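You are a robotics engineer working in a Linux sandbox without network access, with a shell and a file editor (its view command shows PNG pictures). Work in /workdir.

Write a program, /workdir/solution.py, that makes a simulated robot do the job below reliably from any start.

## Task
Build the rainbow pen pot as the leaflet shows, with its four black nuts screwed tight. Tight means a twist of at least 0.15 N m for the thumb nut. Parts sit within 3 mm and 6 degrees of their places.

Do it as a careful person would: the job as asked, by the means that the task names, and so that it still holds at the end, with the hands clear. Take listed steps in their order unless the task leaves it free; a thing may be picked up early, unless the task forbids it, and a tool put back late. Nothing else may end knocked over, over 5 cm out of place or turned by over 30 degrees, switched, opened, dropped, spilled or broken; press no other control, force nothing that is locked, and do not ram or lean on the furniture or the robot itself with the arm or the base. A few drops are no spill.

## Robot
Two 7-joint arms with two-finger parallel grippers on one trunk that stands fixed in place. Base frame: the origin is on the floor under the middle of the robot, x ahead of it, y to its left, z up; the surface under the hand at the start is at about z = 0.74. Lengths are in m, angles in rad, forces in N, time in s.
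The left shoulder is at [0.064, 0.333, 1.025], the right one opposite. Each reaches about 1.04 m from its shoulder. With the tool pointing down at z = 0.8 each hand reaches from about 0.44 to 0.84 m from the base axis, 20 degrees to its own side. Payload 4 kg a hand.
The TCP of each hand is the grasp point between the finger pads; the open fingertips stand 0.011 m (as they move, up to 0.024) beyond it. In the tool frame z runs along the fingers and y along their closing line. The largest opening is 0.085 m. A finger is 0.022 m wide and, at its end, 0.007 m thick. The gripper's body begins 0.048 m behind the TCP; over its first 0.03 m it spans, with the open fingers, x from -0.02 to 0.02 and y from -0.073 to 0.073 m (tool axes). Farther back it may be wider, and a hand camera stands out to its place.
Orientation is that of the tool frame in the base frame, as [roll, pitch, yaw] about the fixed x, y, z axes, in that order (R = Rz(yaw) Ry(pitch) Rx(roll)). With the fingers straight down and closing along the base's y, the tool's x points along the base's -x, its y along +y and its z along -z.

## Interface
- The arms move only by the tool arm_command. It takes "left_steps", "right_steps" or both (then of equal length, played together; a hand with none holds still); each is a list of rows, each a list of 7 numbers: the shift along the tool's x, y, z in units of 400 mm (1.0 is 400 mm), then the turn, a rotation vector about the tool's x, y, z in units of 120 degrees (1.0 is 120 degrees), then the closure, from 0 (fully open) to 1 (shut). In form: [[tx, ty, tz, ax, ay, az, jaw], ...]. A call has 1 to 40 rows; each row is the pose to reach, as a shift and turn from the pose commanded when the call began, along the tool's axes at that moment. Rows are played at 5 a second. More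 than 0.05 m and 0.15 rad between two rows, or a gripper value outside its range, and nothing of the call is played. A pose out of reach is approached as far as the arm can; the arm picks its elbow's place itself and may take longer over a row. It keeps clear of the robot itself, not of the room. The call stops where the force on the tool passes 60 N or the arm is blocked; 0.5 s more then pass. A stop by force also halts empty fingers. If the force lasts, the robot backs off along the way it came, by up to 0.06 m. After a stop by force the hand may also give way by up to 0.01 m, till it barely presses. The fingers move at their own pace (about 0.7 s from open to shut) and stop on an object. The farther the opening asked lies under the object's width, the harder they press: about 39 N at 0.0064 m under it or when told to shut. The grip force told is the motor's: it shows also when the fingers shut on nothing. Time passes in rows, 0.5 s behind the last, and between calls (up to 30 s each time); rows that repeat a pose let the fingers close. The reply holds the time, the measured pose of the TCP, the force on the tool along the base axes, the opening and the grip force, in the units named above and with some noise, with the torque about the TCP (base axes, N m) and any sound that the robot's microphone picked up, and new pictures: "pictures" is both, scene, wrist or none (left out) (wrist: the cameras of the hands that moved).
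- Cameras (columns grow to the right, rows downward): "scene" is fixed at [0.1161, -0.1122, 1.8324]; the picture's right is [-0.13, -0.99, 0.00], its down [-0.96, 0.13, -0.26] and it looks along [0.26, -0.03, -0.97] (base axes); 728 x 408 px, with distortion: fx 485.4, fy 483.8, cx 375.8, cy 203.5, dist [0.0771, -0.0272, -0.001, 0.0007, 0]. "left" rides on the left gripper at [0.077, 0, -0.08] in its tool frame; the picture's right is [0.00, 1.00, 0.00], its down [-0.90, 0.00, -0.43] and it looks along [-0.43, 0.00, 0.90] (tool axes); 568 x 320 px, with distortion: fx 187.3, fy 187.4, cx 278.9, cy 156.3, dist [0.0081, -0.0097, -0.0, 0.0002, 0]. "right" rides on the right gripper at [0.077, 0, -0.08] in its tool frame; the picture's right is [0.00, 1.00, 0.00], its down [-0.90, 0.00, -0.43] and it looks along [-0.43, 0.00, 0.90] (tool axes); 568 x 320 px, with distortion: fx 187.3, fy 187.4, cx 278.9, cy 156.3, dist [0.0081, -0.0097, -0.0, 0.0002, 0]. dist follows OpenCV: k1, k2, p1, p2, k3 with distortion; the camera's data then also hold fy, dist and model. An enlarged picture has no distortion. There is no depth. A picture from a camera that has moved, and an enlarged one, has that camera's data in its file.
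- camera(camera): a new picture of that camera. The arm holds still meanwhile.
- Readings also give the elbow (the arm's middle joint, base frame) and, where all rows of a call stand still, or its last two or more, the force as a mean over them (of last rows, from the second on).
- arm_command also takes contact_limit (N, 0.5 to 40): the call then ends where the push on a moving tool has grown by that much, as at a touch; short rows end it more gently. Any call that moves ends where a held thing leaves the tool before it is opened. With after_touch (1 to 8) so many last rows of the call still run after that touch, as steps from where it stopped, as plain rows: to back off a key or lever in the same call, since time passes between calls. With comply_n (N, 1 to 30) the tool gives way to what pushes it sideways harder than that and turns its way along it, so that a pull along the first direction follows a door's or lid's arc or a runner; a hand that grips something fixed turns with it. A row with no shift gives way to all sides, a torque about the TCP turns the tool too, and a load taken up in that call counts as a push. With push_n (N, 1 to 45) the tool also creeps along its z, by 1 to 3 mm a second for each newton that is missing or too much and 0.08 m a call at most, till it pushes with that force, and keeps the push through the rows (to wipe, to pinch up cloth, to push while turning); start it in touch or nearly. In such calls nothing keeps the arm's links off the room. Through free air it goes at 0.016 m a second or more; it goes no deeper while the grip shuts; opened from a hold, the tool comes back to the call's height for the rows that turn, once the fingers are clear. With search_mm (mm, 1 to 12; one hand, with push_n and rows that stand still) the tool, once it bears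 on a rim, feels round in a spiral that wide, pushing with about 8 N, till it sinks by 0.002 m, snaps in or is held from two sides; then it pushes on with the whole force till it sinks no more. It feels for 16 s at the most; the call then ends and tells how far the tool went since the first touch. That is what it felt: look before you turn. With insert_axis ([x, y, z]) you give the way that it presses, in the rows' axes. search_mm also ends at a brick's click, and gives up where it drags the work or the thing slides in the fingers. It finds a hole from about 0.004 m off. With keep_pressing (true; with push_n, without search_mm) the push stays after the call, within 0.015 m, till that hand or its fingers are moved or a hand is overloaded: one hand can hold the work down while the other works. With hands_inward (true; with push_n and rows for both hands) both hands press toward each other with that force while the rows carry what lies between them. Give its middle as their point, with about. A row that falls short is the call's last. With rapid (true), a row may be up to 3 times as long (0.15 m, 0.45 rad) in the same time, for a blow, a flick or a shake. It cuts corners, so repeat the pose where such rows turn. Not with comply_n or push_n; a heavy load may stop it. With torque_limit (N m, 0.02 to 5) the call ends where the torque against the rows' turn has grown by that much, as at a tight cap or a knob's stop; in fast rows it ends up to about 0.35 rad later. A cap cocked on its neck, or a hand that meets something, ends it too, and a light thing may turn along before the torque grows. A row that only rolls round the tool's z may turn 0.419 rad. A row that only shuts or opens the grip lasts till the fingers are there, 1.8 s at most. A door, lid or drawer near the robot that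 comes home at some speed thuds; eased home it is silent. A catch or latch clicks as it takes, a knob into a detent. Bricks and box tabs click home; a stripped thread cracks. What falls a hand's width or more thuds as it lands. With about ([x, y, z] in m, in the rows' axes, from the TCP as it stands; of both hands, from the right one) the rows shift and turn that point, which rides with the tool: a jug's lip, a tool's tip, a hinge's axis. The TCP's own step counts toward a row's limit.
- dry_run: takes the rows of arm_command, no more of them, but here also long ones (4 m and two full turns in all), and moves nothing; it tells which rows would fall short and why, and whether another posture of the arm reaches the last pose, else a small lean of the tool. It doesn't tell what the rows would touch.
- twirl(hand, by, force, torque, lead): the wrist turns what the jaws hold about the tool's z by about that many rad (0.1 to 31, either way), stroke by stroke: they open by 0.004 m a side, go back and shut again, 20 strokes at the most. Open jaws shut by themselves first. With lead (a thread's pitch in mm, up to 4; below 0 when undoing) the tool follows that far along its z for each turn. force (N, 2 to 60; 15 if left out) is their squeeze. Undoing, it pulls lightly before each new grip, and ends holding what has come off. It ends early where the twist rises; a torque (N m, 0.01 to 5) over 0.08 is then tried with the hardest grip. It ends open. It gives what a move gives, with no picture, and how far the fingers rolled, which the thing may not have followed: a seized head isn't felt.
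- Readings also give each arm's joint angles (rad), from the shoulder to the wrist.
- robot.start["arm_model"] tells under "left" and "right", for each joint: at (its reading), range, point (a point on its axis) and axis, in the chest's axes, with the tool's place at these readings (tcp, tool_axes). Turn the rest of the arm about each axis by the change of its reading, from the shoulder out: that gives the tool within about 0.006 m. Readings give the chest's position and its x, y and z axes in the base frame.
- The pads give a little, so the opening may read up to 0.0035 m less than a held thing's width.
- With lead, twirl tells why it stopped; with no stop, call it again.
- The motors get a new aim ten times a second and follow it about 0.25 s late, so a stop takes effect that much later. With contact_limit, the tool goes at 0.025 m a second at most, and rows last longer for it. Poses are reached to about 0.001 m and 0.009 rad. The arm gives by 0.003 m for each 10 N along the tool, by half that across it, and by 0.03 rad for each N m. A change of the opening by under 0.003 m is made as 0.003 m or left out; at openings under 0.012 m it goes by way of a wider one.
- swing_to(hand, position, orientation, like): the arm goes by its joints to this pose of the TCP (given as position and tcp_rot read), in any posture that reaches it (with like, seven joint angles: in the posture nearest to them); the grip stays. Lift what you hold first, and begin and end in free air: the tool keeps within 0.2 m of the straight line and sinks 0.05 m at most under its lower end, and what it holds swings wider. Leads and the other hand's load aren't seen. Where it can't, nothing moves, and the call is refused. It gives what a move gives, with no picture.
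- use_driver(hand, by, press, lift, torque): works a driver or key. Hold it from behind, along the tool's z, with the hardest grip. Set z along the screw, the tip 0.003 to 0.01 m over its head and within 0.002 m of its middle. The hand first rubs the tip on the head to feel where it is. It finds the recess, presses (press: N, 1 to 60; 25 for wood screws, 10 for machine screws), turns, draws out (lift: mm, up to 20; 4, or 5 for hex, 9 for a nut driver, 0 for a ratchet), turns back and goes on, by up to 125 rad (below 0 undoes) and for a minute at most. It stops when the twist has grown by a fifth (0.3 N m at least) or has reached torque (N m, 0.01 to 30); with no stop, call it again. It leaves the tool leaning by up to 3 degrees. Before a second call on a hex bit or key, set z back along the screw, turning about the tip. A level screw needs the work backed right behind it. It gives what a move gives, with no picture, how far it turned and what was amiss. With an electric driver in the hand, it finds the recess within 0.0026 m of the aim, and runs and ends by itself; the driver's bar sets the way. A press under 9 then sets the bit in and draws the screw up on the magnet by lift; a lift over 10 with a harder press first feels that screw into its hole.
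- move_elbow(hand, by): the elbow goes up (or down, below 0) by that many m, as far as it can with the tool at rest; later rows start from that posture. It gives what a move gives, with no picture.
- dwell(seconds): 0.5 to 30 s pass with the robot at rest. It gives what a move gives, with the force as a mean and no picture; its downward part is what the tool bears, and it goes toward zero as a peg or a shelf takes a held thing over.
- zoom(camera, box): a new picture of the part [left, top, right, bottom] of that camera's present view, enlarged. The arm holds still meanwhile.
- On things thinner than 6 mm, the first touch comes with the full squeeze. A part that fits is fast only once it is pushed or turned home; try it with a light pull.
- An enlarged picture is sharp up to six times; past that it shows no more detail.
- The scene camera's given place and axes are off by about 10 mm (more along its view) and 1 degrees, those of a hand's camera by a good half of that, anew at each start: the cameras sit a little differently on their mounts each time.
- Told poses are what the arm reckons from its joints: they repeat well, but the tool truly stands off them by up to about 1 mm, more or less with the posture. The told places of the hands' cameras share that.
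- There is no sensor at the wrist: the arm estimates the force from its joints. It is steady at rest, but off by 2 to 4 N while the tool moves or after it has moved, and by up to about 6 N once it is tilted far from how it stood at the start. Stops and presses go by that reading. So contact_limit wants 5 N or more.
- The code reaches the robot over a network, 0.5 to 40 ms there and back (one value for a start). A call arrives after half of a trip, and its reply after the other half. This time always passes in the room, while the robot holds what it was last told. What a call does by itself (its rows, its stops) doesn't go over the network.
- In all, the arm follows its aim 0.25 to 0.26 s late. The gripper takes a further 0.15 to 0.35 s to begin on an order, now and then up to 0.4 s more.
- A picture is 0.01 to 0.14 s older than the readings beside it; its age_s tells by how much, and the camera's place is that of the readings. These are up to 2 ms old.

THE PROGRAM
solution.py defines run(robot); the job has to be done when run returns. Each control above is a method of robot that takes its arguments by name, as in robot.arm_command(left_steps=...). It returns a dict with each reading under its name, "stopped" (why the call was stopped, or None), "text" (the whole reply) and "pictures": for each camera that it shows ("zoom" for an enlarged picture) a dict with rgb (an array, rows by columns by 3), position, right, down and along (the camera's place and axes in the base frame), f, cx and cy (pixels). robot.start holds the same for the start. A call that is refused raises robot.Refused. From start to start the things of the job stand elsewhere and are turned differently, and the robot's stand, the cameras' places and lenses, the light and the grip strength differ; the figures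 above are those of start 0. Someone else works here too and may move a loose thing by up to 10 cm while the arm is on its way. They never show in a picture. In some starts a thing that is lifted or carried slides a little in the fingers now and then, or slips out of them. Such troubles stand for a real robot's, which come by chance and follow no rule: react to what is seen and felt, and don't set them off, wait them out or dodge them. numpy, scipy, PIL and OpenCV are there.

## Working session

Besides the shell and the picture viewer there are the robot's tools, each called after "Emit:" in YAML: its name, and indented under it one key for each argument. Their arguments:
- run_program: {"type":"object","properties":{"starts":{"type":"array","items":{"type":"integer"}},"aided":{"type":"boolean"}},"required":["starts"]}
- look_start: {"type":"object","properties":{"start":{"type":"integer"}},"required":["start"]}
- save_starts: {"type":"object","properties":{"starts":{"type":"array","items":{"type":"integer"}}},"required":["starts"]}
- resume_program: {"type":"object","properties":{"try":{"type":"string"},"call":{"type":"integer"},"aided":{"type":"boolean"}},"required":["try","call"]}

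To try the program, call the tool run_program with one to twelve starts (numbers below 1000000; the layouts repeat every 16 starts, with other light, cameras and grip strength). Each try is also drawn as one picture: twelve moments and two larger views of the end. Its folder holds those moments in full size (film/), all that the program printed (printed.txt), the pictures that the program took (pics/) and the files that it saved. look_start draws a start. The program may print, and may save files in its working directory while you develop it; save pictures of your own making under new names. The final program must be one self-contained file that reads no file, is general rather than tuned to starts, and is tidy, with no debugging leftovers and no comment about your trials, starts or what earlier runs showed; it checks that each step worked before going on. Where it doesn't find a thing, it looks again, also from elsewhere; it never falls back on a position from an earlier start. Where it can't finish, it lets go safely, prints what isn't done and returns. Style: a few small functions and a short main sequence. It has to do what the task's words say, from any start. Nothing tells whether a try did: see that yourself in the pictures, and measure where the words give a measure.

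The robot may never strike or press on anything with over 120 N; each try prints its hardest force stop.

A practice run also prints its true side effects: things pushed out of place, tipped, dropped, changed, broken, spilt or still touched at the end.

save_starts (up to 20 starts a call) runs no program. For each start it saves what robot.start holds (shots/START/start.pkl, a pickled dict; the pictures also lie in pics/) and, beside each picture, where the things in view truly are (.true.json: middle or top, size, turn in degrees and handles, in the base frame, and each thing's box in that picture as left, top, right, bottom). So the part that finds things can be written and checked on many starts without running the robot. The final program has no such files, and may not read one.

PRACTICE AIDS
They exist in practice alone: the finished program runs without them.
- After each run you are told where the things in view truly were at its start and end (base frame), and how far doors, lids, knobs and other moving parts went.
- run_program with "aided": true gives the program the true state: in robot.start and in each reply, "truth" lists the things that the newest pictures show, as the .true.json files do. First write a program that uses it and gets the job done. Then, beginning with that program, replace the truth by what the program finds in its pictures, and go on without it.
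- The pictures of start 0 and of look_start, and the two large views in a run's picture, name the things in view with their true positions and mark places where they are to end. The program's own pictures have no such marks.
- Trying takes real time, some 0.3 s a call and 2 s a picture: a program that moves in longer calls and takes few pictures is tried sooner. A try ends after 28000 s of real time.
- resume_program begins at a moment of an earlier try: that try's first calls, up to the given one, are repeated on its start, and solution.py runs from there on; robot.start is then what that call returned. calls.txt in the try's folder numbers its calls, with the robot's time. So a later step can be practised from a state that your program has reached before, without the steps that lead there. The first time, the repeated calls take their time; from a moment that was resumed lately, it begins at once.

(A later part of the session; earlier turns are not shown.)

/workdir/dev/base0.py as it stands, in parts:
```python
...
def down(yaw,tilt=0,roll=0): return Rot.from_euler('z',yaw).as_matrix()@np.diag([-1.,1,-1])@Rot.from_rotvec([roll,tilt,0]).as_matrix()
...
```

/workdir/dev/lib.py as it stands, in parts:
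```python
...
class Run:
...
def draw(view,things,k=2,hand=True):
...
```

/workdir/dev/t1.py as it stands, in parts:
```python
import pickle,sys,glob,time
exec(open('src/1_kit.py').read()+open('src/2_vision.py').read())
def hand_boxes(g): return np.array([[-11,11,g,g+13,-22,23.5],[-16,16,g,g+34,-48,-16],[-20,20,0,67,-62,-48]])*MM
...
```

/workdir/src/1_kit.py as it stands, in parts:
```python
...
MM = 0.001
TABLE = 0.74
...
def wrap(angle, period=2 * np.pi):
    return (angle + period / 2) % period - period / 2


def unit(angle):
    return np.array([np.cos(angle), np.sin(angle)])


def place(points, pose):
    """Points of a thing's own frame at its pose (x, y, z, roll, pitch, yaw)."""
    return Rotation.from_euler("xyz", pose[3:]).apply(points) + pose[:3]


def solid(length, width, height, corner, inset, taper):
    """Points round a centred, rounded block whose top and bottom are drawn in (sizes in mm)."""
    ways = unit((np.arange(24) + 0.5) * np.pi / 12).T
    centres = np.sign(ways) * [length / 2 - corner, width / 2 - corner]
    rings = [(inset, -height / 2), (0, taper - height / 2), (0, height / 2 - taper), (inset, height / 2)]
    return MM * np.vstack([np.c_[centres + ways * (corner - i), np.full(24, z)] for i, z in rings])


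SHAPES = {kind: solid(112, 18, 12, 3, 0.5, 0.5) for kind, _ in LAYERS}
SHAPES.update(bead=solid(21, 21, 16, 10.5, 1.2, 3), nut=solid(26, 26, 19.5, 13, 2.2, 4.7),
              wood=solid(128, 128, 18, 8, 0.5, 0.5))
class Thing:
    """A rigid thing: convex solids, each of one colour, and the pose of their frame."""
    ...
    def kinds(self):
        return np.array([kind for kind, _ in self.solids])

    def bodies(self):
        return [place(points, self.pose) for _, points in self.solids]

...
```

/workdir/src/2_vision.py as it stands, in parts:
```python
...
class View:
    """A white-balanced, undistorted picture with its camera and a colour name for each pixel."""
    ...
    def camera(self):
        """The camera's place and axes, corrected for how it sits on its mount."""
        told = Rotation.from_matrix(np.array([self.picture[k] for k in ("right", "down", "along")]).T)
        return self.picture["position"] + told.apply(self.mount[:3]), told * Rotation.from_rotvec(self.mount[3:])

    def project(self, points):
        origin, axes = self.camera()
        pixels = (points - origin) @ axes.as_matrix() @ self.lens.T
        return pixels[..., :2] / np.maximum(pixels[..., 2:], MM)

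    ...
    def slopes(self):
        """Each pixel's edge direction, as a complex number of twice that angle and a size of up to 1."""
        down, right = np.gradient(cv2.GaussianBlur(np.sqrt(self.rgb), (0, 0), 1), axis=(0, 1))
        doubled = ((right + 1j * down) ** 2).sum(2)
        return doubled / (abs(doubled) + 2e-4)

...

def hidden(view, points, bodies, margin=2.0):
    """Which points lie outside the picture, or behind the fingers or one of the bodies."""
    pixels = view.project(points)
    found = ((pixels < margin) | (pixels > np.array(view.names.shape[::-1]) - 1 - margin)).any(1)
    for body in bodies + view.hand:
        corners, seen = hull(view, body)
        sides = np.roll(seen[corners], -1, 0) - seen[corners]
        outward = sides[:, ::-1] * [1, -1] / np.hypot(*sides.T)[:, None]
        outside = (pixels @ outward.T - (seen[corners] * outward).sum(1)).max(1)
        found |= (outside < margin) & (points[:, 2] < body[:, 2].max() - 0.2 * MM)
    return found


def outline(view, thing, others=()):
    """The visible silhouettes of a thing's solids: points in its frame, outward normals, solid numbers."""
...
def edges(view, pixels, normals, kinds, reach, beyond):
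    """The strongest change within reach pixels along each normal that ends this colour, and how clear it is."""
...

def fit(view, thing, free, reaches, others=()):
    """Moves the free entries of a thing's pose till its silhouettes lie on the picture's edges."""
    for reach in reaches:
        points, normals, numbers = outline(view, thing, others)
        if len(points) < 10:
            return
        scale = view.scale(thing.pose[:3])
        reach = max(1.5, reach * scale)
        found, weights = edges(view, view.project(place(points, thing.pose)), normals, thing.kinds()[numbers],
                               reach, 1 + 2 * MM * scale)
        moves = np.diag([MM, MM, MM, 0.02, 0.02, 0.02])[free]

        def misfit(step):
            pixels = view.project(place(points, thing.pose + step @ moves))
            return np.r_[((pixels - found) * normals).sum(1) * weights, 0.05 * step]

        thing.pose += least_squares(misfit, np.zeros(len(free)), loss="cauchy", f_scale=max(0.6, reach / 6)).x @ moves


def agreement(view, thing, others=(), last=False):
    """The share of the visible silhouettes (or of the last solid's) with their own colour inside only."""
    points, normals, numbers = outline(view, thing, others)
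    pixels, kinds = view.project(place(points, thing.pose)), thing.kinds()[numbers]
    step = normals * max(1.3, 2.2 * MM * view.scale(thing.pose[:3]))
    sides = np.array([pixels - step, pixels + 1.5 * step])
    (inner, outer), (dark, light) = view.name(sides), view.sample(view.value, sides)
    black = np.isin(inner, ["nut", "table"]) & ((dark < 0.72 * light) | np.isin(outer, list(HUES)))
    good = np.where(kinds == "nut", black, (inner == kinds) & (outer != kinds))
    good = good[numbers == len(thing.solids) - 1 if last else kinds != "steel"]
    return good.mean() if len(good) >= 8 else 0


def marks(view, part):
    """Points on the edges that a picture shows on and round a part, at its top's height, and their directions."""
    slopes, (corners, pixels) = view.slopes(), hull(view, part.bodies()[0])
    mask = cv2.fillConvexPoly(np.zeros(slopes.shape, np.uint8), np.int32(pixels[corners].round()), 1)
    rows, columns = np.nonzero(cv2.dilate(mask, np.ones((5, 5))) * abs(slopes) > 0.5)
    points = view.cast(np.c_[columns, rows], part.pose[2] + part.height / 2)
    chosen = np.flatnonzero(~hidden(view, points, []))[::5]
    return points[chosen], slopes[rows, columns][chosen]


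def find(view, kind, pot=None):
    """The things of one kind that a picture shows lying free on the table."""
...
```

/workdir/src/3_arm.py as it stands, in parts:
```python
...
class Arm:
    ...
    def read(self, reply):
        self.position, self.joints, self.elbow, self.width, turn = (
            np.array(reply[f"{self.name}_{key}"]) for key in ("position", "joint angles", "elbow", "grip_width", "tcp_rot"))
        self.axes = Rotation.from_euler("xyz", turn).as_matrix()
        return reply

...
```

```bash
cd /workdir && cat dev/d1.py; python3 dev/d1.py 021 2>&1 | cut -c1-200 | head -70
```

```text
import sys; sys.path.insert(0,'/workdir/dev')
from lib import *
for d in sorted(glob.glob(f'runs/{sys.argv[1]}_start*')):
    r=Run(d[5:]);st={};lifts=0
    for i,(n,kw,rep,who) in enumerate(r.log):
        if 'right_position' not in rep: continue
        for a in('left','right'):
            w=rep[a+'_grip_width'];p=np.array(rep[a+'_position']);jaw=kw[a+'_steps'][-1][6] if a+'_steps' in kw else st.get(a,(0,0,0,0,0))[2]
            if n=='twirl': jaw=0
            o=st.get(a);t0=o[4] if o else 0
            if o and jaw==1 and o[2]!=1: t0=rep['time'];lifts+=w>.005
            if o and jaw==1 and o[2]==1 and o[0]>.008 and w<o[0]-.003:
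                print(d[5:],i,a,n,who[-30:],'w %.1f>%.1f'%(o[0]*1000,w*1000),o[1].round(3),p.round(3),'held %.1f-%.1f s'%(o[3]-t0,rep['time']-t0),'lift#',lifts,(rep['stopped'] or '')[:40],[l for l in rep.get('text','').split('\n') if 'sound' in l or 'heard' in l])
            st[a]=(w,p,jaw,rep['time'],t0)
    print(d[5:],'lifts',lifts,'grip force',np.median([e[2]['right_grasp_force'] for e in r.log if e[2].get('right_grasp_force',0)>10]))
021_start32 lifts 18 grip force 30.8
021_start33 234 right arm_command add/take/lift/move w 18.0>0.0 [0.524 0.146 0.766] [0.524 0.146 0.913] held 0.0-1.4 s lift# 12 stopped in row 4 (right hand): the held  []
021_start33 lifts 22 grip force 27.8
021_start34 96 left arm_command add/take/lift/move w 18.1>0.0 [0.63  0.137 0.766] [0.629 0.137 0.914] held 0.0-1.3 s lift# 5 stopped in row 4 (left hand): the held t []
021_start34 lifts 35 grip force 43.8
021_start35 lifts 11 grip force 42.8
021_start36 148 right arm_command read_on/locate_pot/travel/move w 20.4>0.0 [0.322 0.096 0.914] [ 0.453 -0.22   0.914] held 2.1-4.3 s lift# 8 stopped in row 9 (right hand): the held  ['heard: thud']
021_start36 lifts 11 grip force 35.8
021_start37 53 left arm_command add/put_down/travel/move w 18.0>0.0 [0.545 0.238 0.916] [0.48  0.182 0.916] held 1.5-2.6 s lift# 2 stopped in row 3 (left hand): the held t ['heard: thud']
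021_start37 501 right arm_command add/put_down/travel/move w 25.6>0.0 [ 0.354 -0.155  0.915] [0.313 0.002 0.914] held 3.7-6.4 s lift# 28 stopped in row 8 (right hand): the held  ['heard: thud']
021_start37 lifts 30 grip force 43.8
021_start38 lifts 29 grip force 34.9
021_start39 lifts 23 grip force 35.8
021_start40 lifts 35 grip force 30.8
021_start41 147 right arm_command add/put_down/travel/move w 17.9>0.0 [ 0.573 -0.2    0.914] [ 0.594 -0.264  0.915] held 2.1-3.8 s lift# 6 stopped in row 6 (right hand): the held  ['heard: thud']
021_start41 193 right arm_command add/put_down/lower/move w 17.9>0.0 [ 0.58  -0.32   0.915] [ 0.58  -0.32   0.808] held 5.7-10.3 s lift# 7 stopped in row 3 (right hand): the held  []
021_start41 308 right arm_command read_on/locate_pot/travel/move w 20.9>0.0 [0.282 0.069 0.915] [ 0.394 -0.093  0.914] held 2.1-3.7 s lift# 13 stopped in row 6 (right hand): the held  ['heard: thud']
021_start41 lifts 25 grip force 38.8
021_start42 lifts 24 grip force 27.8
021_start43 lifts 24 grip force 39.8
```

```bash
cd /workdir && cat dev/ph.py dev/mont.py; grep -h "photos" runs/022_start*/notes.txt | dev/f 220; cat > dev/mv.py <<'E'
import sys; sys.path.insert(0,'/workdir/dev')
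from lib import *
for d in sorted(glob.glob(f'runs/{sys.argv[1]}_start*')):
    r=Run(d[5:]);last=None
    for i,(n,kw,rep,who) in enumerate(r.log):
        for o in rep.get('truth') or []:
            if 'base' in o['name'] and 'centre' in o:
                c=np.array(o['centre'])
                if last is not None and np.linalg.norm(c-last)>0.004: print(d,i,who[-40:],last,c)
                last=c
E
python3 dev/mv.py 021
```

```text
import sys; sys.path.insert(0,'/workdir/dev')
from lib import *
rows=[]
for name,tags in (('022_start38','bead-side nut-up0 nut-side1 nut-down nut-side2'),('022_start42','nut-up0 nut-side1 nut-down nut-side2 nut-up')):
    r=Run(name)
    for tag in tags.split():
        row=[]
        for t,i,k in r.kept:
            if t=='photo' and k['tag_']==tag:
                v=r.view(i);f=[x for x in find(v,k['kind']) if np.linalg.norm(x.pose[:2]-k['pose'][:2])<.04]
                u=v.project((f[0].pose if f else k['pose'])[None,:3])[0]
                im=cv2.getRectSubPix(np.uint8(np.clip(v.rgb[:,:,::-1],0,1.2)**.7*215),(70,70),tuple(map(float,u)))
                row.append(cv2.resize(im,(170,170),interpolation=cv2.INTER_CUBIC))
        rows.append(np.hstack(row))
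cv2.imwrite('v/z.png',np.hstack([np.vstack(rows[:5]),np.vstack(rows[5:])]))
import cv2,glob,numpy as np,sys
def mont(fs,out,cols=3,w=568):
    ims=[cv2.imread(x) if isinstance(x,str) else x for x in fs]
    h=int(w*320/568)
    ims=[cv2.resize(i,(w,h),interpolation=cv2.INTER_AREA) for i in ims]
    while len(ims)%cols: ims.append(ims[0]*0)
    cv2.imwrite(out,np.vstack([np.hstack(ims[i:i+cols]) for i in range(0,len(ims),cols)]))
if __name__=='__main__':
    fs=[]
    for a in sys.argv[3:]: fs+=sorted(glob.glob(a))
    print(len(fs));mont(fs,'v/z.png',int(sys.argv[1]),int(sys.argv[2]))
[53] photos bead-side [0.498, -0.025, 0.750, 0.0, 1.570, -0.017] [('barrel bead', [0.496, -0.025, 0.75], 90)]
[73] photos bead-up [0.498, -0.020, 0.748, 0.0, 0.0, -0.048] [('barrel bead', [0.497, -0.02, 0.748], 180)]
[84] photos nut-up0 [0.486, -0.473, 0.749, 0.0, 0.0, 3.127] []
[104] photos nut-side1 [0.557, -0.041, 0.752, 0.0, 1.570, -0.298] []
[119] photos nut-down [0.558, -0.041, 0.749, 0.0, 0.0, -0.313] []
[136] photos nut-side2 [0.560, -0.041, 0.752, 0.0, 1.570, 1.257] []
[153] photos nut-up [0.561, -0.043, 0.749, 0.0, 0.0, 1.416] []
[179] photos stick-side [0.386, -0.559, 0.749, 1.570, 0.0, 0.095] [('drilled stick', [0.385, -0.558, 0.746], 0)]
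[194] photos stick-flat [0.386, -0.560, 0.749, 1.570, 0.0, 0.104] [('drilled stick', [0.385, -0.56, 0.746], 0)]
[51] photos bead-side [0.439, 0.042, 0.750, 0.0, 1.570, -0.740] [('barrel bead', [0.439, 0.044, 0.751], 90)]
[71] photos bead-up [0.436, 0.044, 0.748, 0.0, 0.0, -0.695] []
[81] photos nut-up0 [0.309, -0.553, 0.749, 0.0, 0.0, 1.245] []
[102] photos nut-side1 [0.498, -0.332, 0.752, 0.0, 1.570, -1.114] []
[123] photos nut-down [0.500, -0.341, 0.749, 0.0, 0.0, -0.504] []
[145] photos nut-side2 [0.495, -0.287, 0.752, 0.0, 1.570, 0.886] []
[167] photos nut-up [0.437, -0.284, 0.749, 0.0, 0.0, 0.876] []
[191] photos stick-side [0.442, -0.300, 0.749, 1.570, 0.0, 3.655] []
[212] photos stick-flat [0.46, -0.338, 0.746, 0.0, 0.0, 3.443] []
[52] photos bead-side [0.598, -0.343, 0.750, 0.0, 1.570, 1.515] [('barrel bead', [0.598, -0.342, 0.751], 90)]
[73] photos bead-up [0.559, -0.365, 0.748, 0.0, 0.0, 1.059] []
[84] photos nut-up0 [0.318, -0.512, 0.749, 0.0, 0.0, 3.037] []
[105] photos nut-side1 [0.563, 0.006, 0.752, 0.0, 1.570, -0.890] []
[125] photos nut-down [0.378, -0.000, 0.749, 0.0, 0.0, -0.858] []
[145] photos nut-side2 [0.615, -0.399, 0.752, 0.0, 1.570, -0.183] []
[165] photos nut-up [0.612, -0.400, 0.749, 0.0, 0.0, -0.135] []
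[188] photos stick-side [0.522, -0.510, 0.749, 1.570, 0.0, 0.032] []
[203] photos stick-flat [0.522, -0.510, 0.749, 1.570, 0.0, 0.052] []
runs/021_start34 515 run/run/add/twirl [ 0.358 -0.222  0.798] [ 0.354 -0.22   0.798]
```

```bash
cd /workdir && python3 dev/ph.py
```

```text
(no output)
```

View /workdir/v/z.png

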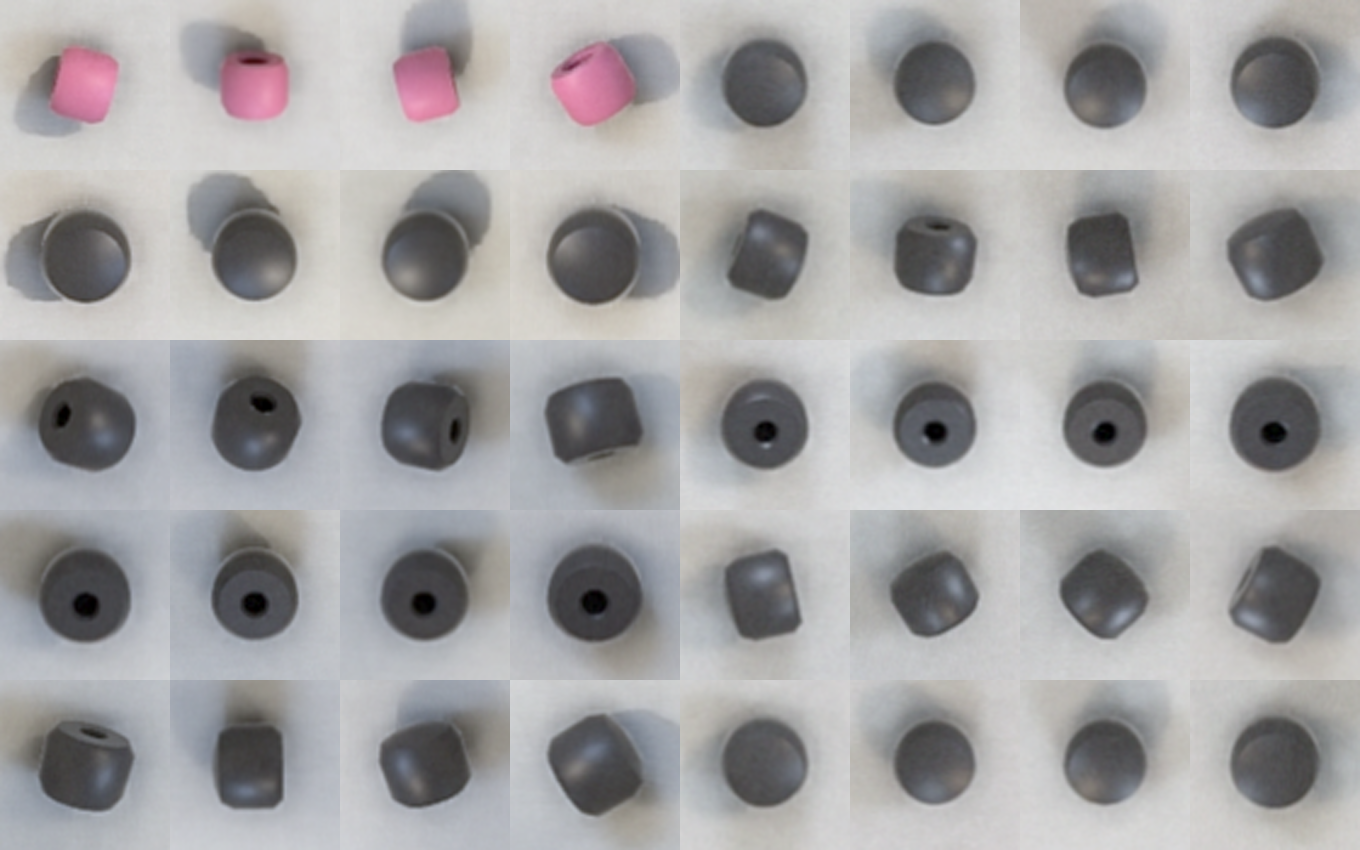

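```bash
cd /workdir && ls shots | head -20; python3 - <<'E'
import json,glob
for s in (0,3,6):
    for f in glob.glob(f'shots/{s}/**/*scene*.true.json',recursive=True)+glob.glob(f'shots/{s}/*.true.json'):
        d=json.load(open(f)); 
        d=d if isinstance(d,list) else d.get('things',d)
        print(s,[ (o['name'],o.get('centre'),o.get('size'),o.get('turn')) for o in d if 'stick' not in o['name'] and 'bead' not in o['name']]);break
E
cat > dev/lf.py <<'E'
import sys; sys.path.insert(0,'/workdir/dev')
from lib import *
ims=[]
for d in sorted(glob.glob(f'runs/{sys.argv[1]}_start*')):
    r=Run(d[5:]);k=[k for t,i,k in r.kept if t=='survey'][0];P=k['leaflet']
    pic=r.log[0][2]['pictures']['scene'];v=View(pic,np.zeros(6),[])
    im=np.ascontiguousarray(np.clip(v.rgb[:,:,::-1]*200,0,255).astype('u1'))
    for u in v.project(P): cv2.circle(im,(int(u[0]),int(u[1])),2,(0,0,255),-1)
    c=P.mean(0);u,s,vt=np.linalg.svd(P-c,full_matrices=False);n=vt[2]*np.sign(vt[2][2])
    print(d,len(P),'n',n.round(2),'s',(s/np.sqrt(len(P))*1000).round(1),'min',P.min(0).round(3),'max',P.max(0).round(3))
    ims.append(im[:250,150:650])
cv2.imwrite('v/z.png',np.vstack([np.hstack(ims[i:i+3]) for i in range(0,len(ims),3)]))
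E
python3 dev/lf.py 021
```

```text
0
1
10
11
12
13
14
15
16
17
18
19
2
20
21
22
23
24
25
26
0 [('pot base', [0.315, -0.173, 0.798], [0.128, 0.128, 0.117], None)]
3 [('pot base', [0.388, -0.176, 0.798], [0.128, 0.128, 0.117], None)]
6 [('pot base', [0.365, -0.12, 0.798], [0.128, 0.128, 0.117], None)]
runs/021_start32 29 n [-0.87 -0.02  0.49] s [81.6 17.4  1.7] min [ 0.684 -0.45   0.818] max [ 0.72  -0.209  0.882]
runs/021_start33 51 n [-0.86 -0.05  0.51] s [99.6 31.5  2.7] min [ 0.748 -0.414  0.779] max [ 0.821 -0.09   0.873]
runs/021_start34 22 n [-0.87  0.09  0.49] s [141.3  12.1   2.5] min [ 0.695 -0.452  0.829] max [ 0.762 -0.101  0.877]
runs/021_start35 33 n [-0.85 -0.17  0.5 ] s [94.3 28.7  2.2] min [ 0.631 -0.383  0.79 ] max [ 0.73  -0.064  0.902]
runs/021_start36 47 n [-0.86  0.06  0.51] s [93.3 39.9  3.1] min [ 0.694 -0.286  0.771] max [0.773 0.005 0.9  ]
runs/021_start37 68 n [-0.85 -0.08  0.51] s [127.2  35.8   2.1] min [ 0.67  -0.341  0.78 ] max [0.772 0.053 0.899]
runs/021_start38 86 n [-0.86 -0.08  0.5 ] s [111.1  36.4   3.2] min [ 0.69  -0.385  0.78 ] max [ 0.79  -0.027  0.904]
runs/021_start39 36 n [-0.85  0.01  0.53] s [76.3 17.9  2.7] min [ 0.775 -0.408  0.771] max [ 0.824 -0.146  0.855]
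runs/021_start40 64 n [-0.85 -0.08  0.52] s [128.8  47.5   5.6] min [ 0.633 -0.316  0.772] max [0.738 0.071 0.931]
runs/021_start41 44 n [-0.87 -0.05  0.5 ] s [105.3  31.1   2. ] min [ 0.672 -0.253  0.771] max [0.745 0.09  0.883]
runs/021_start42 83 n [-0.87 -0.06  0.49] s [107.2  32.1   4. ] min [ 0.685 -0.383  0.78 ] max [ 0.772 -0.024  0.907]
runs/021_start43 92 n [-0.85  0.03  0.53] s [119.1  36.2   5.1] min [ 0.617 -0.3    0.773] max [0.724 0.086 0.892]
```

View /workdir/v/z.png

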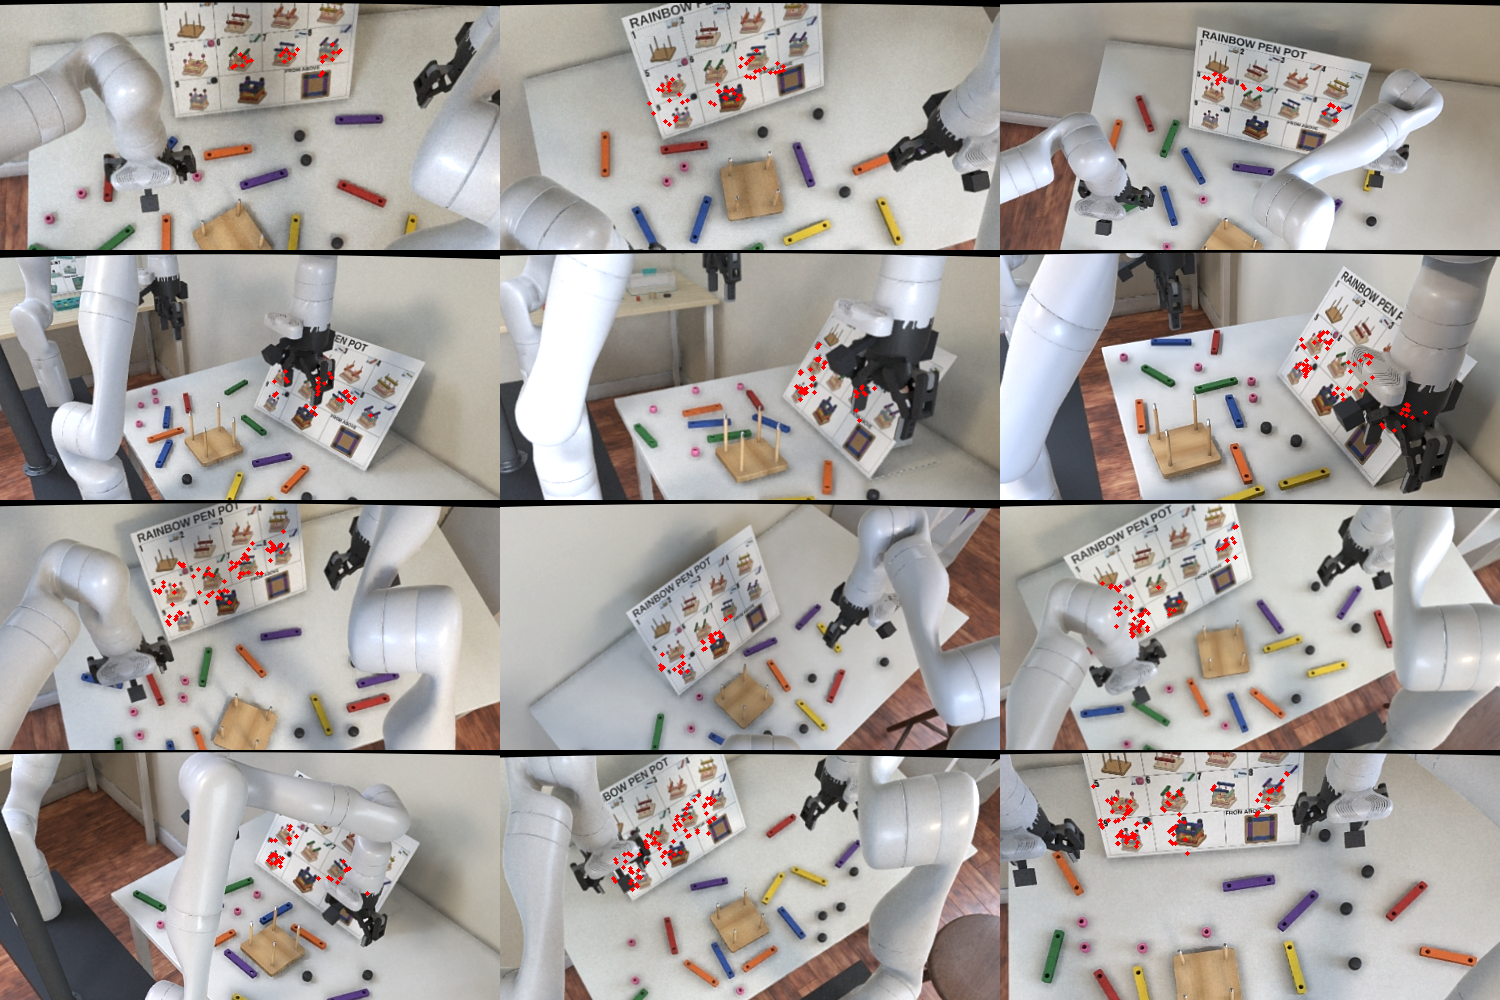

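```bash
cd /workdir && cp -r src src_v3 && python3 - <<'E'
import re
p='src/2_vision.py'; s=open(p).read()
s=s.replace('''def marks(view, part):''','''def roughness(view, thing):
    """How far, on average, the picture's edges lie from a thing's silhouette."""
    points, normals, numbers = outline(view, thing)
    pixels, scale = view.project(place(points, thing.pose)), view.scale(thing.pose[:3])
    found, weights = edges(view, pixels, normals, thing.kinds()[numbers], 2.5 * MM * scale, 1 + 2 * MM * scale)
    return np.minimum(np.linalg.norm(found - pixels, axis=1) / scale, 1.5 * MM) @ weights / (weights.sum() + 1e-9)


def posture(view, seen):
    """The part as it lies: right side up, on its side or, for a nut that shows its hole, upside down."""
    x, y, yaw = seen.pose[[0, 1, 5]]
    choices = [Thing(seen.kind, x, y, yaw)] + [Thing(seen.kind, x, y, yaw + turn, tipped=True)
                                               for turn in np.arange(4 if seen.round else 1) * np.pi / 4]
    for choice in choices:
        fit(view, choice, choice.flat, [4 * MM, 2 * MM, MM])
    part = min(choices, key=lambda choice: roughness(view, choice) + 0.1 * MM * choice.tipped)
    part.dev = [roughness(view, choice) * 1000 for choice in choices]
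    if part.kind == "nut":
        shades = view.value[cv2.erode(cover(view, part.bodies()), np.ones((5, 5))) > 0]
        hole = np.percentile(shades, 0.5) < 0.5 * np.median(shades)
        part.dev.append(np.percentile(shades, 0.5) / np.median(shades))
        part.upturned = hole and not part.tipped
        part.pose[5] += np.pi * (hole == (unit(part.pose[5]) @ (view.camera()[0] - part.pose[:3])[:2] > 0))
    return part


def marks(view, part):''')
s=s.replace('''def hidden(view''','''def cover(view, bodies):
    """A mask of the pixels that these bodies take up."""
    mask = np.zeros(view.names.shape, np.uint8)
    for corners, pixels in (hull(view, body) for body in bodies):
        cv2.fillConvexPoly(mask, np.int32(pixels[corners].round()), 1)
    return mask


def hidden(view''')
s=s.replace('''    slopes, (corners, pixels) = view.slopes(), hull(view, part.bodies()[0])
    mask = cv2.fillConvexPoly(np.zeros(slopes.shape, np.uint8), np.int32(pixels[corners].round()), 1)
    rows, columns = np.nonzero(cv2.dilate(mask, np.ones((5, 5))) * abs(slopes) > 0.5)''','''    slopes = view.slopes()
    rows, columns = np.nonzero(cv2.dilate(cover(view, part.bodies()), np.ones((5, 5))) * abs(slopes) > 0.5)''')
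open(p,'w').write(s)
E
cat > dev/po.py <<'E'
import sys; sys.path.insert(0,'/workdir/dev')
from lib import *
for name in ('022_start38','022_start42','022_start35'):
    r=Run(name)
    out={}
    for t,i,k in r.kept:
        if t=='photo':
            v=r.view(i);f=[x for x in find(v,k['kind']) if np.linalg.norm(x.pose[:2]-k['pose'][:2])<.06]
            if not f: out.setdefault(k['tag_'],[]).append('none');continue
            p=posture(v,f[0]);n=5 if p.round else 2
            out.setdefault(k['tag_'],[]).append('%s%s s%.2f %.2f/%.2f%s %4.0f'%('T' if p.tipped else 'u','!' if getattr(p,'upturned',0) else ' ',f[0].score,p.dev[0],min(p.dev[1:n]),' h%.2f'%p.dev[-1] if p.kind=='nut' else '',np.degrees(wrap(p.pose[5])) if p.tipped else 0))
    for k,o in out.items(): print(name[-2:],k.ljust(10),' | '.join(o))
E
python3 dev/po.py
```

```text
38 bead-side  T  s0.96 0.81/0.17  140 | T  s1.00 0.58/0.32  140 | T  s0.91 0.78/0.13  140 | T  s1.00 0.62/0.11  140
38 bead-up    u  s1.00 0.23/0.63    0 | u  s1.00 0.31/0.68    0 | u  s1.00 0.25/0.58    0 | u  s1.00 0.17/0.70    0
38 nut-up0    u  s1.00 0.76/0.75 h0.83    0 | u  s1.00 0.49/0.77 h0.69    0 | u  s0.97 0.54/0.79 h0.74    0 | u  s1.00 0.65/0.78 h0.81    0
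38 nut-side1  T  s1.00 0.72/0.47 h0.02   45 | u! s1.00 0.51/0.52 h0.01    0 | T  s1.00 0.61/0.23 h0.13 -157 | T  s0.84 0.71/0.52 h0.75  123
38 nut-down   u! s1.00 0.39/0.55 h0.02    0 | u! s1.00 0.31/0.63 h0.01    0 | u! s1.00 0.29/0.61 h0.01    0 | u! s1.00 0.37/0.62 h0.03    0
38 nut-side2  T  s1.00 0.70/0.42 h0.51 -131 | T  s0.79 0.91/0.34 h0.79 -130 | T  s1.00 0.73/0.48 h0.74   46 | T  s0.97 0.79/0.30 h0.71   50
38 nut-up     u  s1.00 0.69/0.73 h0.79    0 | u  s1.00 0.54/0.77 h0.65    0 | u  s1.00 0.58/0.77 h0.69    0 | u  s1.00 0.60/0.74 h0.80    0
38 stick-side none | T  s0.57 0.89/0.24   17 | T  s0.54 0.57/0.19   17 | T  s0.60 0.77/0.17   17
38 stick-flat u  s1.00 0.31/0.83    0 | u  s1.00 0.22/0.79    0 | u  s1.00 0.18/0.41    0 | u  s1.00 0.07/0.85    0
42 bead-side  T  s1.00 0.66/0.31   90 | T  s1.00 0.74/0.24  -92 | T  s0.95 0.71/0.21  -90 | T  s1.00 0.56/0.16   89
42 bead-up    u  s1.00 0.22/0.68    0 | u  s1.00 0.36/0.67    0 | u  s1.00 0.42/0.67    0 | u  s1.00 0.46/0.73    0
42 nut-up0    u  s1.00 0.60/0.78 h0.76    0 | u  s1.00 0.47/0.62 h0.73    0 | u  s1.00 0.51/0.75 h0.68    0 | u  s1.00 0.61/0.77 h0.73    0
42 nut-side1  T  s0.96 0.76/0.50 h0.72 -133 | T  s1.00 0.53/0.28 h0.42  134 | T  s0.81 0.77/0.31 h0.76  -45 | T  s1.00 0.72/0.39 h0.76  139
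42 nut-down   u! s1.00 0.31/0.63 h0.05    0 | u! s1.00 0.30/0.62 h0.01    0 | u! s1.00 0.32/0.63 h0.01    0 | u! s1.00 0.31/0.65 h0.01    0
42 nut-side2  T  s0.83 0.87/0.29 h0.76  169 | T  s1.00 0.75/0.38 h0.70   -4 | T  s1.00 0.78/0.33 h0.79  -15 | T  s0.93 0.91/0.45 h0.81  172
42 nut-up     u  s1.00 0.64/0.82 h0.78    0 | u  s1.00 0.64/0.82 h0.67    0 | u  s1.00 0.58/0.79 h0.66    0 | u  s1.00 0.64/0.80 h0.78    0
42 stick-side u  s1.00 0.14/0.79    0 | u  s1.00 0.15/0.79    0 | u  s1.00 0.11/0.80    0 | u  s1.00 0.11/0.85    0
42 stick-flat u  s1.00 0.12/0.81    0 | u  s1.00 0.16/0.78    0 | u  s1.00 0.10/0.79    0 | u  s1.00 0.12/0.85    0
35 bead-side  T  s1.00 0.82/0.14  175 | T  s1.00 0.79/0.28  177 | T  s0.96 0.85/0.28  176 | T  s1.00 0.73/0.12  177
35 bead-up    u  s1.00 0.33/0.69    0 | u  s1.00 0.41/0.66    0 | u  s1.00 0.32/0.64    0 | u  s1.00 0.32/0.73    0
35 nut-up0    u  s1.00 0.56/0.77 h0.79    0 | u  s1.00 0.53/0.76 h0.74    0 | u  s1.00 0.46/0.73 h0.69    0 | u  s1.00 0.53/0.74 h0.79    0
35 nut-side1  T  s0.83 0.63/0.37 h0.79  163 | T  s1.00 0.55/0.26 h0.30  162 | T  s1.00 0.71/0.28 h0.77  -19 | T  s1.00 0.77/0.23 h0.82  162
35 nut-down   T  s0.86 0.64/0.43 h0.81  164 | T  s1.00 0.55/0.25 h0.31  162 | T  s1.00 0.77/0.33 h0.78  -18 | T  s1.00 0.78/0.25 h0.79  163
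35 nut-side2  T  s0.89 0.70/0.38 h0.80  162 | T  s1.00 0.56/0.24 h0.33  159 | T  s1.00 0.70/0.36 h0.74  -22 | T  s1.00 0.78/0.25 h0.78  162
35 nut-up     T  s0.93 0.69/0.40 h0.81  175 | T  s1.00 0.65/0.24 h0.38  173 | T  s1.00 0.65/0.21 h0.72  -10 | T  s1.00 0.76/0.29 h0.79  171
35 stick-side u  s1.00 0.09/0.82    0 | u  s1.00 0.12/0.78    0 | u  s1.00 0.06/0.78    0 | u  s1.00 0.07/0.67    0
35 stick-flat u  s1.00 0.09/0.82    0 | u  s1.00 0.11/0.78    0 | u  s1.00 0.05/0.79    0 | u  s1.00 0.08/0.71    0
```

```bash
cd /workdir && cat > dev/po2.py <<'E'
import sys; sys.path.insert(0,'/workdir/dev')
from lib import *
from scipy.optimize import minimize
kind=sys.argv[1]
S=[]
for name in ('022_start38','022_start42','022_start35'):
    r=Run(name)
    for t,i,k in r.kept:
        if t=='photo' and k['kind']==kind and not (name[-2:]=='35' and k['tag_'] in('nut-down','nut-side2','nut-up')):
            v=r.view(i);f=[x for x in find(v,k['kind']) if np.linalg.norm(x.pose[:2]-k['pose'][:2])<.06]
            if f: S.append((v,posture(v,f[0]),k['tag_']))
def ev(p,show=False):
    SHAPES[kind]=solid(p[0],p[0],p[1],p[0]/2,p[2],p[3]);out=[];ims=[]
    for v,t,tag in S:
        n=Thing(kind,*t.pose[[0,1,5]],tipped=t.tipped);fit(v,n,n.flat,[1.5*MM,MM]);out.append(roughness(v,n)*1000)
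        if show:
            u=v.project(n.pose[None,:3])[0]*4;ims.append(cv2.getRectSubPix(draw(v,[n],4),(200,200),tuple(map(float,u))))
    if show: cv2.imwrite('v/z.png',np.vstack([np.hstack(ims[i:i+7]) for i in range(0,len(ims)-6,7)][:4]))
    out=np.array(out);T=np.array([t.tipped for _,t,_ in S]);return out.mean(),out[T].mean(),out[~T].mean()
p0=dict(nut=[26,19.5,2.2,4.7],bead=[21,16,1.2,3])[kind]
print(ev(p0,True))
res=minimize(lambda p:ev(p)[0],p0,method='Nelder-Mead',options=dict(maxfev=70,initial_simplex=np.vstack([p0,p0+np.eye(4)*[-1,1.5,.8,1.5]])))
print(res.x,ev(res.x))
E
time python3 dev/po2.py nut
```

```text
(np.float64(0.44912339482599756), np.float64(0.3600528065918155), np.float64(0.5074799871173582))
[25.3679 19.0701  2.0388  5.4419] (np.float64(0.2477449318021617), np.float64(0.313033839273714), np.float64(0.20496944070011025))
real	1m34.089s
user	1m25.732s
sys	0m0.750s
```

View /workdir/v/z.png

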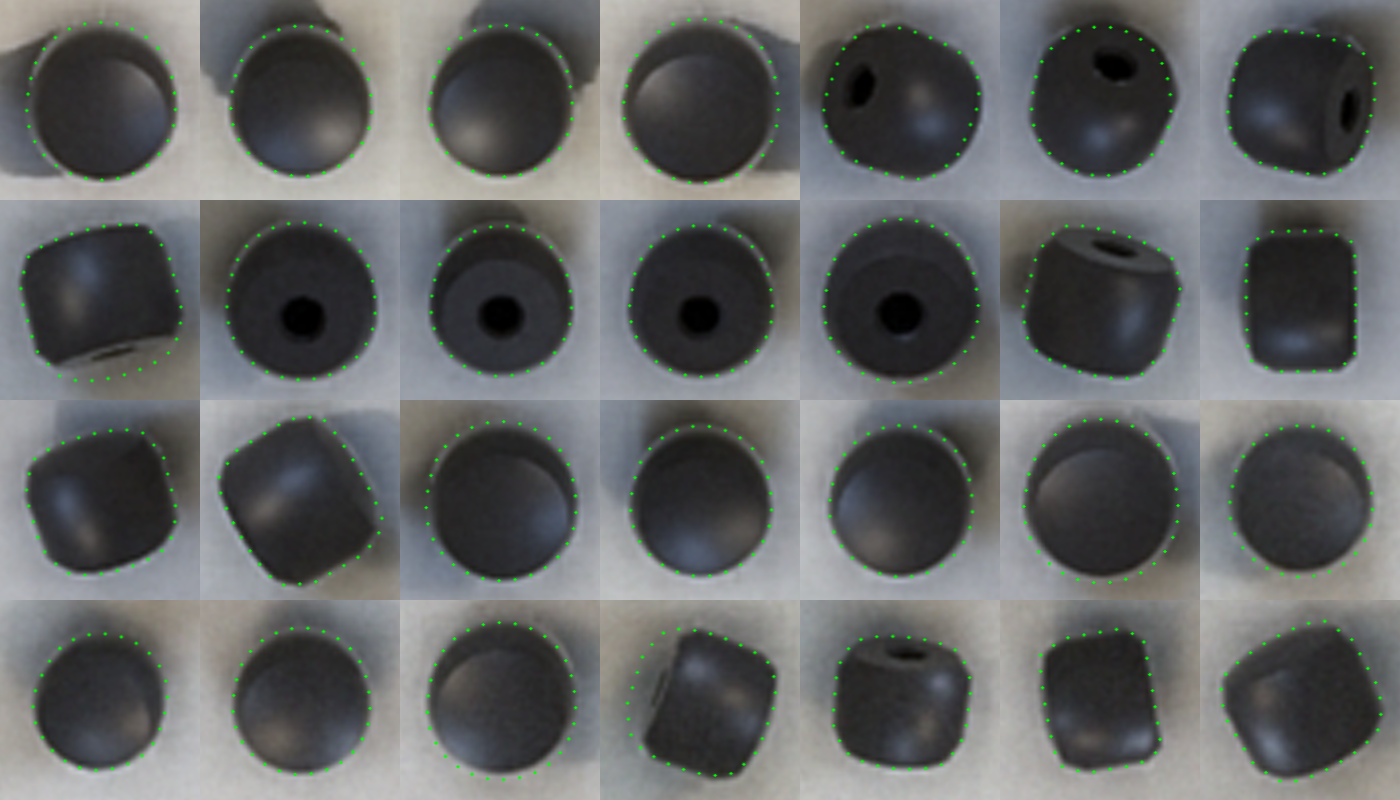

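```bash
cd /workdir && cat > dev/po3.py <<'E'
import sys; sys.path.insert(0,'/workdir/dev')
from lib import *
kind=sys.argv[1]
def solid2(D,H,ib,tb,it,tt):
    ways = unit((np.arange(24) + 0.5) * np.pi / 12).T
    return MM*np.vstack([np.c_[ways*(D/2-i),np.full(24,z)] for i,z in [(ib,-H/2),(0,tb-H/2),(0,H/2-tt),(it,H/2)]])
S=[]
for name in ('022_start38','022_start42','022_start35'):
    r=Run(name)
    for t,i,k in r.kept:
        if t=='photo' and k['kind']==kind and not (name[-2:]=='35' and k['tag_'] in('nut-down','nut-side2','nut-up')):
            v=r.view(i);f=[x for x in find(v,k['kind']) if np.linalg.norm(x.pose[:2]-k['pose'][:2])<.06]
            if f:
                p=posture(v,f[0])
                if k['tag_']=='nut-down': p.pose[3]=np.pi
                if p.tipped or 'side' not in k['tag_']: S.append((v,p,k['tag_']))
for d in sorted(glob.glob('runs/021_start*')):
    r=Run(d[5:]);n=0
    for t,i,k in r.kept:
        if t=='held' and k['held'][0]==kind and n<2:
            v=r.view(i);p=Thing(kind,*k['held'][1][[0,1,5]]);fit(v,p,p.flat,[4*MM,2*MM,MM]);n+=1
            if agreement(v,p)>.7: S.append((v,p,'held'))
def setp(t,p):
    t.solids=[(kind,solid2(*p))];t.pose[2]=TABLE+(p[0] if t.tipped else p[1])/2*MM
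p=np.array(dict(nut=[25.8,19.2,1.5,2,2.5,7],bead=[21,16,1.2,3,1.2,3])[kind])
for it in range(5):
    E=[]
    for v,t,tag in S:
        setp(t,p)
        if t.tipped and it<3 and kind=='nut':
            c=[]
            for f in (0,np.pi):
                t.pose[5]+=f;fit(v,t,t.flat,[2*MM,MM]);c.append((roughness(v,t),t.pose.copy()))
            t.pose=min(c,key=lambda c:c[0])[1]
        fit(v,t,t.flat,[1.5*MM,MM])
        P,N,_=outline(v,t);sc=v.scale(t.pose[:3]);f,w=edges(v,v.project(place(P,t.pose)),N,t.kinds()[_],1.5*MM*sc,1+2*MM*sc);E.append((f,N,w,sc))
    def res(p):
        o=[]
        for (v,t,tag),(f,N,w,sc) in zip(S,E):
            setp(t,p);px=v.project(t.bodies()[0]);r=((px@N.T).max(0)-(f*N).sum(1))/sc/MM
            r=r-N@np.linalg.lstsq(N*w[:,None],r*w,rcond=None)[0];o.append(r*w)
        return np.concatenate(o)
    p=least_squares(res,p,loss='soft_l1',f_scale=.2,diff_step=1e-3).x
    for v,t,tag in S: setp(t,p)
    R={}
    for v,t,tag in S: R.setdefault(tag,[]).append(roughness(v,t)*1000)
    print(p.round(2),{k:round(np.mean(x),2).item() for k,x in R.items()})
E
python3 dev/po3.py nut; python3 dev/po3.py bead
```

```text
[25.39 20.08  4.38  3.41  2.02  7.8 ] {'nut-up0': 0.4, 'nut-side1': 0.59, 'nut-down': 0.24, 'nut-side2': 0.53, 'nut-up': 0.41, 'held': 0.8}
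[25.24 20.78  7.04  3.95  2.03  6.9 ] {'nut-up0': 0.35, 'nut-side1': 0.49, 'nut-down': 0.22, 'nut-side2': 0.44, 'nut-up': 0.37, 'held': 0.51}
[25.31 20.61  6.35  4.22  1.87  7.36] {'nut-up0': 0.37, 'nut-side1': 0.4, 'nut-down': 0.18, 'nut-side2': 0.32, 'nut-up': 0.36, 'held': 0.28}
[25.26 21.04  8.18  4.29  2.09  7.06] {'nut-up0': 0.33, 'nut-side1': 0.46, 'nut-down': 0.2, 'nut-side2': 0.38, 'nut-up': 0.34, 'held': 0.31}
[25.29 20.91  7.21  4.58  1.9   7.34] {'nut-up0': 0.36, 'nut-side1': 0.42, 'nut-down': 0.18, 'nut-side2': 0.34, 'nut-up': 0.35, 'held': 0.29}
[20.75 15.85  1.12  2.19  1.14  4.51] {'bead-side': 0.2, 'bead-up': 0.3, 'held': 0.16}
[20.75 15.79  1.16  2.18  1.05  4.25] {'bead-side': 0.19, 'bead-up': 0.26, 'held': 0.12}
[20.75 15.79  1.14  2.14  1.07  4.14] {'bead-side': 0.19, 'bead-up': 0.26, 'held': 0.12}
[20.75 15.79  1.14  2.13  1.07  4.14] {'bead-side': 0.19, 'bead-up': 0.26, 'held': 0.11}
[20.76 15.79  1.12  2.11  1.1   4.12] {'bead-side': 0.19, 'bead-up': 0.25, 'held': 0.12}
```

```bash
cd /workdir && python3 - <<'E'
p='src/2_vision.py'; s=open(p).read()
old=s[s.index('def fit(view'):s.index('def agreement(')]
new='''def fit(view, thing, free, reaches, others=()):
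    """Moves the free entries of a thing's pose till its silhouettes lie on the picture's edges.

    Blur may swell or shrink a silhouette evenly. Gives the mean distance that is left between the two.
    """
    for reach in reaches:
        points, normals, numbers = outline(view, thing, others)
        if len(points) < 10:
            return np.inf
        scale = view.scale(thing.pose[:3])
        reach = max(1.5, reach * scale)
        found, weights = edges(view, view.project(place(points, thing.pose)), normals, thing.kinds()[numbers],
                               reach, 1 + 2 * MM * scale)
        moves = np.diag([MM, MM, MM, 0.02, 0.02, 0.02])[free]

        def misfit(step):
            pixels = view.project(place(points, thing.pose + step[1:] @ moves))
            swell = 0.6 * MM * scale * np.tanh(step[0])
            return np.r_[(((pixels - found) * normals).sum(1) + swell) * weights, 0.5 * step[0], 0.05 * step[1:]]

        best = least_squares(misfit, np.zeros(len(free) + 1), loss="cauchy", f_scale=max(0.6, reach / 6))
        thing.pose += best.x[1:] @ moves
    return abs(best.fun[:len(weights)]).sum() / (weights.sum() + 1e-9) / scale


'''
s=s.replace(old,new)
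old=s[s.index('def roughness('):s.index('def posture(')]
s=s.replace(old,'')
s=s.replace('''    for choice in choices:
        fit(view, choice, choice.flat, [4 * MM, 2 * MM, MM])
    part = min(choices, key=lambda choice: roughness(view, choice) + 0.1 * MM * choice.tipped)
    part.dev = [roughness(view, choice) * 1000 for choice in choices]
''','''    misfits = [fit(view, choice, choice.flat, [4 * MM, 2 * MM, 2 * MM]) for choice in choices]
    part = choices[np.argmin([misfit + 0.05 * MM * choice.tipped for misfit, choice in zip(misfits, choices)])]
    part.dev = [misfit * 1000 for misfit in misfits]
''')
open(p,'w').write(s)
p='src/1_kit.py'; s=open(p).read()
s=s.replace('nut=solid(26, 26, 19.5, 13, 2.2, 4.7)','nut=solid(25.8, 25.8, 19.5, 12.9, 2.1, 5.4)')
open(p,'w').write(s)
E
python3 dev/po.py
```

```text
38 bead-side  T  s1.00 0.71/0.08  139 | T  s1.00 0.61/0.32  140 | T  s0.91 0.72/0.12  140 | T  s1.00 0.62/0.11  140
38 bead-up    u  s1.00 0.17/0.59    0 | u  s1.00 0.30/0.67    0 | u  s1.00 0.22/0.55    0 | u  s1.00 0.15/0.61    0
38 nut-up0    u  s1.00 0.22/0.66 h0.84    0 | u  s1.00 0.22/0.56 h0.69    0 | u  s1.00 0.22/0.54 h0.74    0 | u  s1.00 0.29/0.60 h0.82    0
38 nut-side1  T  s1.00 0.62/0.47 h0.02   42 | u! s1.00 0.38/0.54 h0.01    0 | T  s1.00 0.44/0.27 h0.14 -157 | T  s0.77 0.69/0.48 h0.75  122
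38 nut-down   u! s1.00 0.21/0.48 h0.02    0 | u! s1.00 0.18/0.55 h0.01    0 | u! s1.00 0.14/0.51 h0.01    0 | u! s1.00 0.20/0.54 h0.03    0
38 nut-side2  T  s1.00 0.71/0.24 h0.50 -130 | T  s0.96 0.81/0.31 h0.78 -130 | T  s1.00 0.67/0.14 h0.74   51 | T  s1.00 0.74/0.22 h0.71   51
38 nut-up     u  s1.00 0.16/0.59 h0.79    0 | u  s1.00 0.15/0.50 h0.63    0 | u  s1.00 0.15/0.58 h0.69    0 | u  s1.00 0.14/0.59 h0.79    0
38 stick-side none | T  s0.93 0.66/0.24   17 | T  s0.54 0.58/0.15   17 | T  s0.59 0.78/0.17   17
38 stick-flat u  s1.00 0.28/0.77    0 | u  s1.00 0.21/0.76    0 | u  s1.00 0.08/0.61    0 | u  s1.00 0.06/0.84    0
42 bead-side  T  s1.00 0.64/0.26   90 | T  s0.95 0.74/0.18  -90 | T  s0.95 0.69/0.10  -91 | T  s1.00 0.55/0.09   90
42 bead-up    u  s1.00 0.14/0.58    0 | u  s1.00 0.20/0.61    0 | u  s1.00 0.18/0.61    0 | u  s1.00 0.21/0.58    0
42 nut-up0    u  s1.00 0.15/0.57 h0.75    0 | u  s1.00 0.16/0.41 h0.73    0 | u  s1.00 0.16/0.59 h0.66    0 | u  s1.00 0.11/0.54 h0.73    0
42 nut-side1  T  s1.00 0.81/0.32 h0.78  -47 | T  s1.00 0.56/0.17 h0.42  133 | T  s0.85 0.72/0.23 h0.76  -44 | T  s1.00 0.64/0.16 h0.77  134
42 nut-down   u! s1.00 0.14/0.56 h0.05    0 | u! s1.00 0.13/0.53 h0.01    0 | u! s1.00 0.13/0.54 h0.01    0 | u! s1.00 0.12/0.54 h0.01    0
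42 nut-side2  T  s0.79 0.73/0.18 h0.76  170 | T  s1.00 0.68/0.18 h0.70  -10 | T  s1.00 0.70/0.18 h0.79  -12 | T  s0.83 0.85/0.30 h0.81  170
42 nut-up     u  s1.00 0.13/0.58 h0.78    0 | u  s1.00 0.13/0.56 h0.68    0 | u  s1.00 0.12/0.53 h0.68    0 | u  s1.00 0.11/0.55 h0.79    0
42 stick-side u  s1.00 0.07/0.76    0 | u  s1.00 0.07/0.76    0 | u  s1.00 0.09/0.82    0 | u  s1.00 0.07/0.83    0
42 stick-flat u  s1.00 0.07/0.82    0 | u  s1.00 0.07/0.78    0 | u  s1.00 0.09/0.84    0 | u  s1.00 0.08/0.76    0
35 bead-side  T  s1.00 0.73/0.12  176 | T  s0.95 0.77/0.24  177 | T  s0.96 0.78/0.12  177 | T  s1.00 0.69/0.12  177
35 bead-up    u  s1.00 0.22/0.61    0 | u  s1.00 0.23/0.59    0 | u  s1.00 0.20/0.64    0 | u  s1.00 0.23/0.67    0
35 nut-up0    u  s1.00 0.11/0.60 h0.79    0 | u  s1.00 0.11/0.54 h0.73    0 | u  s1.00 0.10/0.53 h0.70    0 | u  s1.00 0.13/0.51 h0.78    0
35 nut-side1  T  s0.89 0.62/0.36 h0.79  163 | T  s1.00 0.53/0.19 h0.29  164 | T  s1.00 0.74/0.26 h0.77  -19 | T  s1.00 0.71/0.20 h0.82  162
35 nut-down   T  s0.89 0.61/0.36 h0.80  163 | T  s1.00 0.53/0.22 h0.31  164 | T  s0.96 0.70/0.34 h0.77  -19 | T  s1.00 0.69/0.20 h0.79  162
35 nut-side2  T  s0.89 0.62/0.35 h0.80  162 | T  s1.00 0.54/0.20 h0.32  162 | T  s1.00 0.67/0.33 h0.75  -21 | T  s1.00 0.71/0.21 h0.78  161
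35 nut-up     T  s0.96 0.69/0.34 h0.81  174 | T  s1.00 0.65/0.23 h0.37  173 | T  s1.00 0.69/0.22 h0.62   -9 | T  s1.00 0.71/0.25 h0.79  170
35 stick-side u  s1.00 0.08/0.77    0 | u  s1.00 0.08/0.77    0 | u  s1.00 0.06/0.86    0 | u  s1.00 0.06/0.52    0
35 stick-flat u  s1.00 0.09/0.81    0 | u  s1.00 0.08/0.77    0 | u  s1.00 0.05/0.84    0 | u  s1.00 0.07/0.53    0
```

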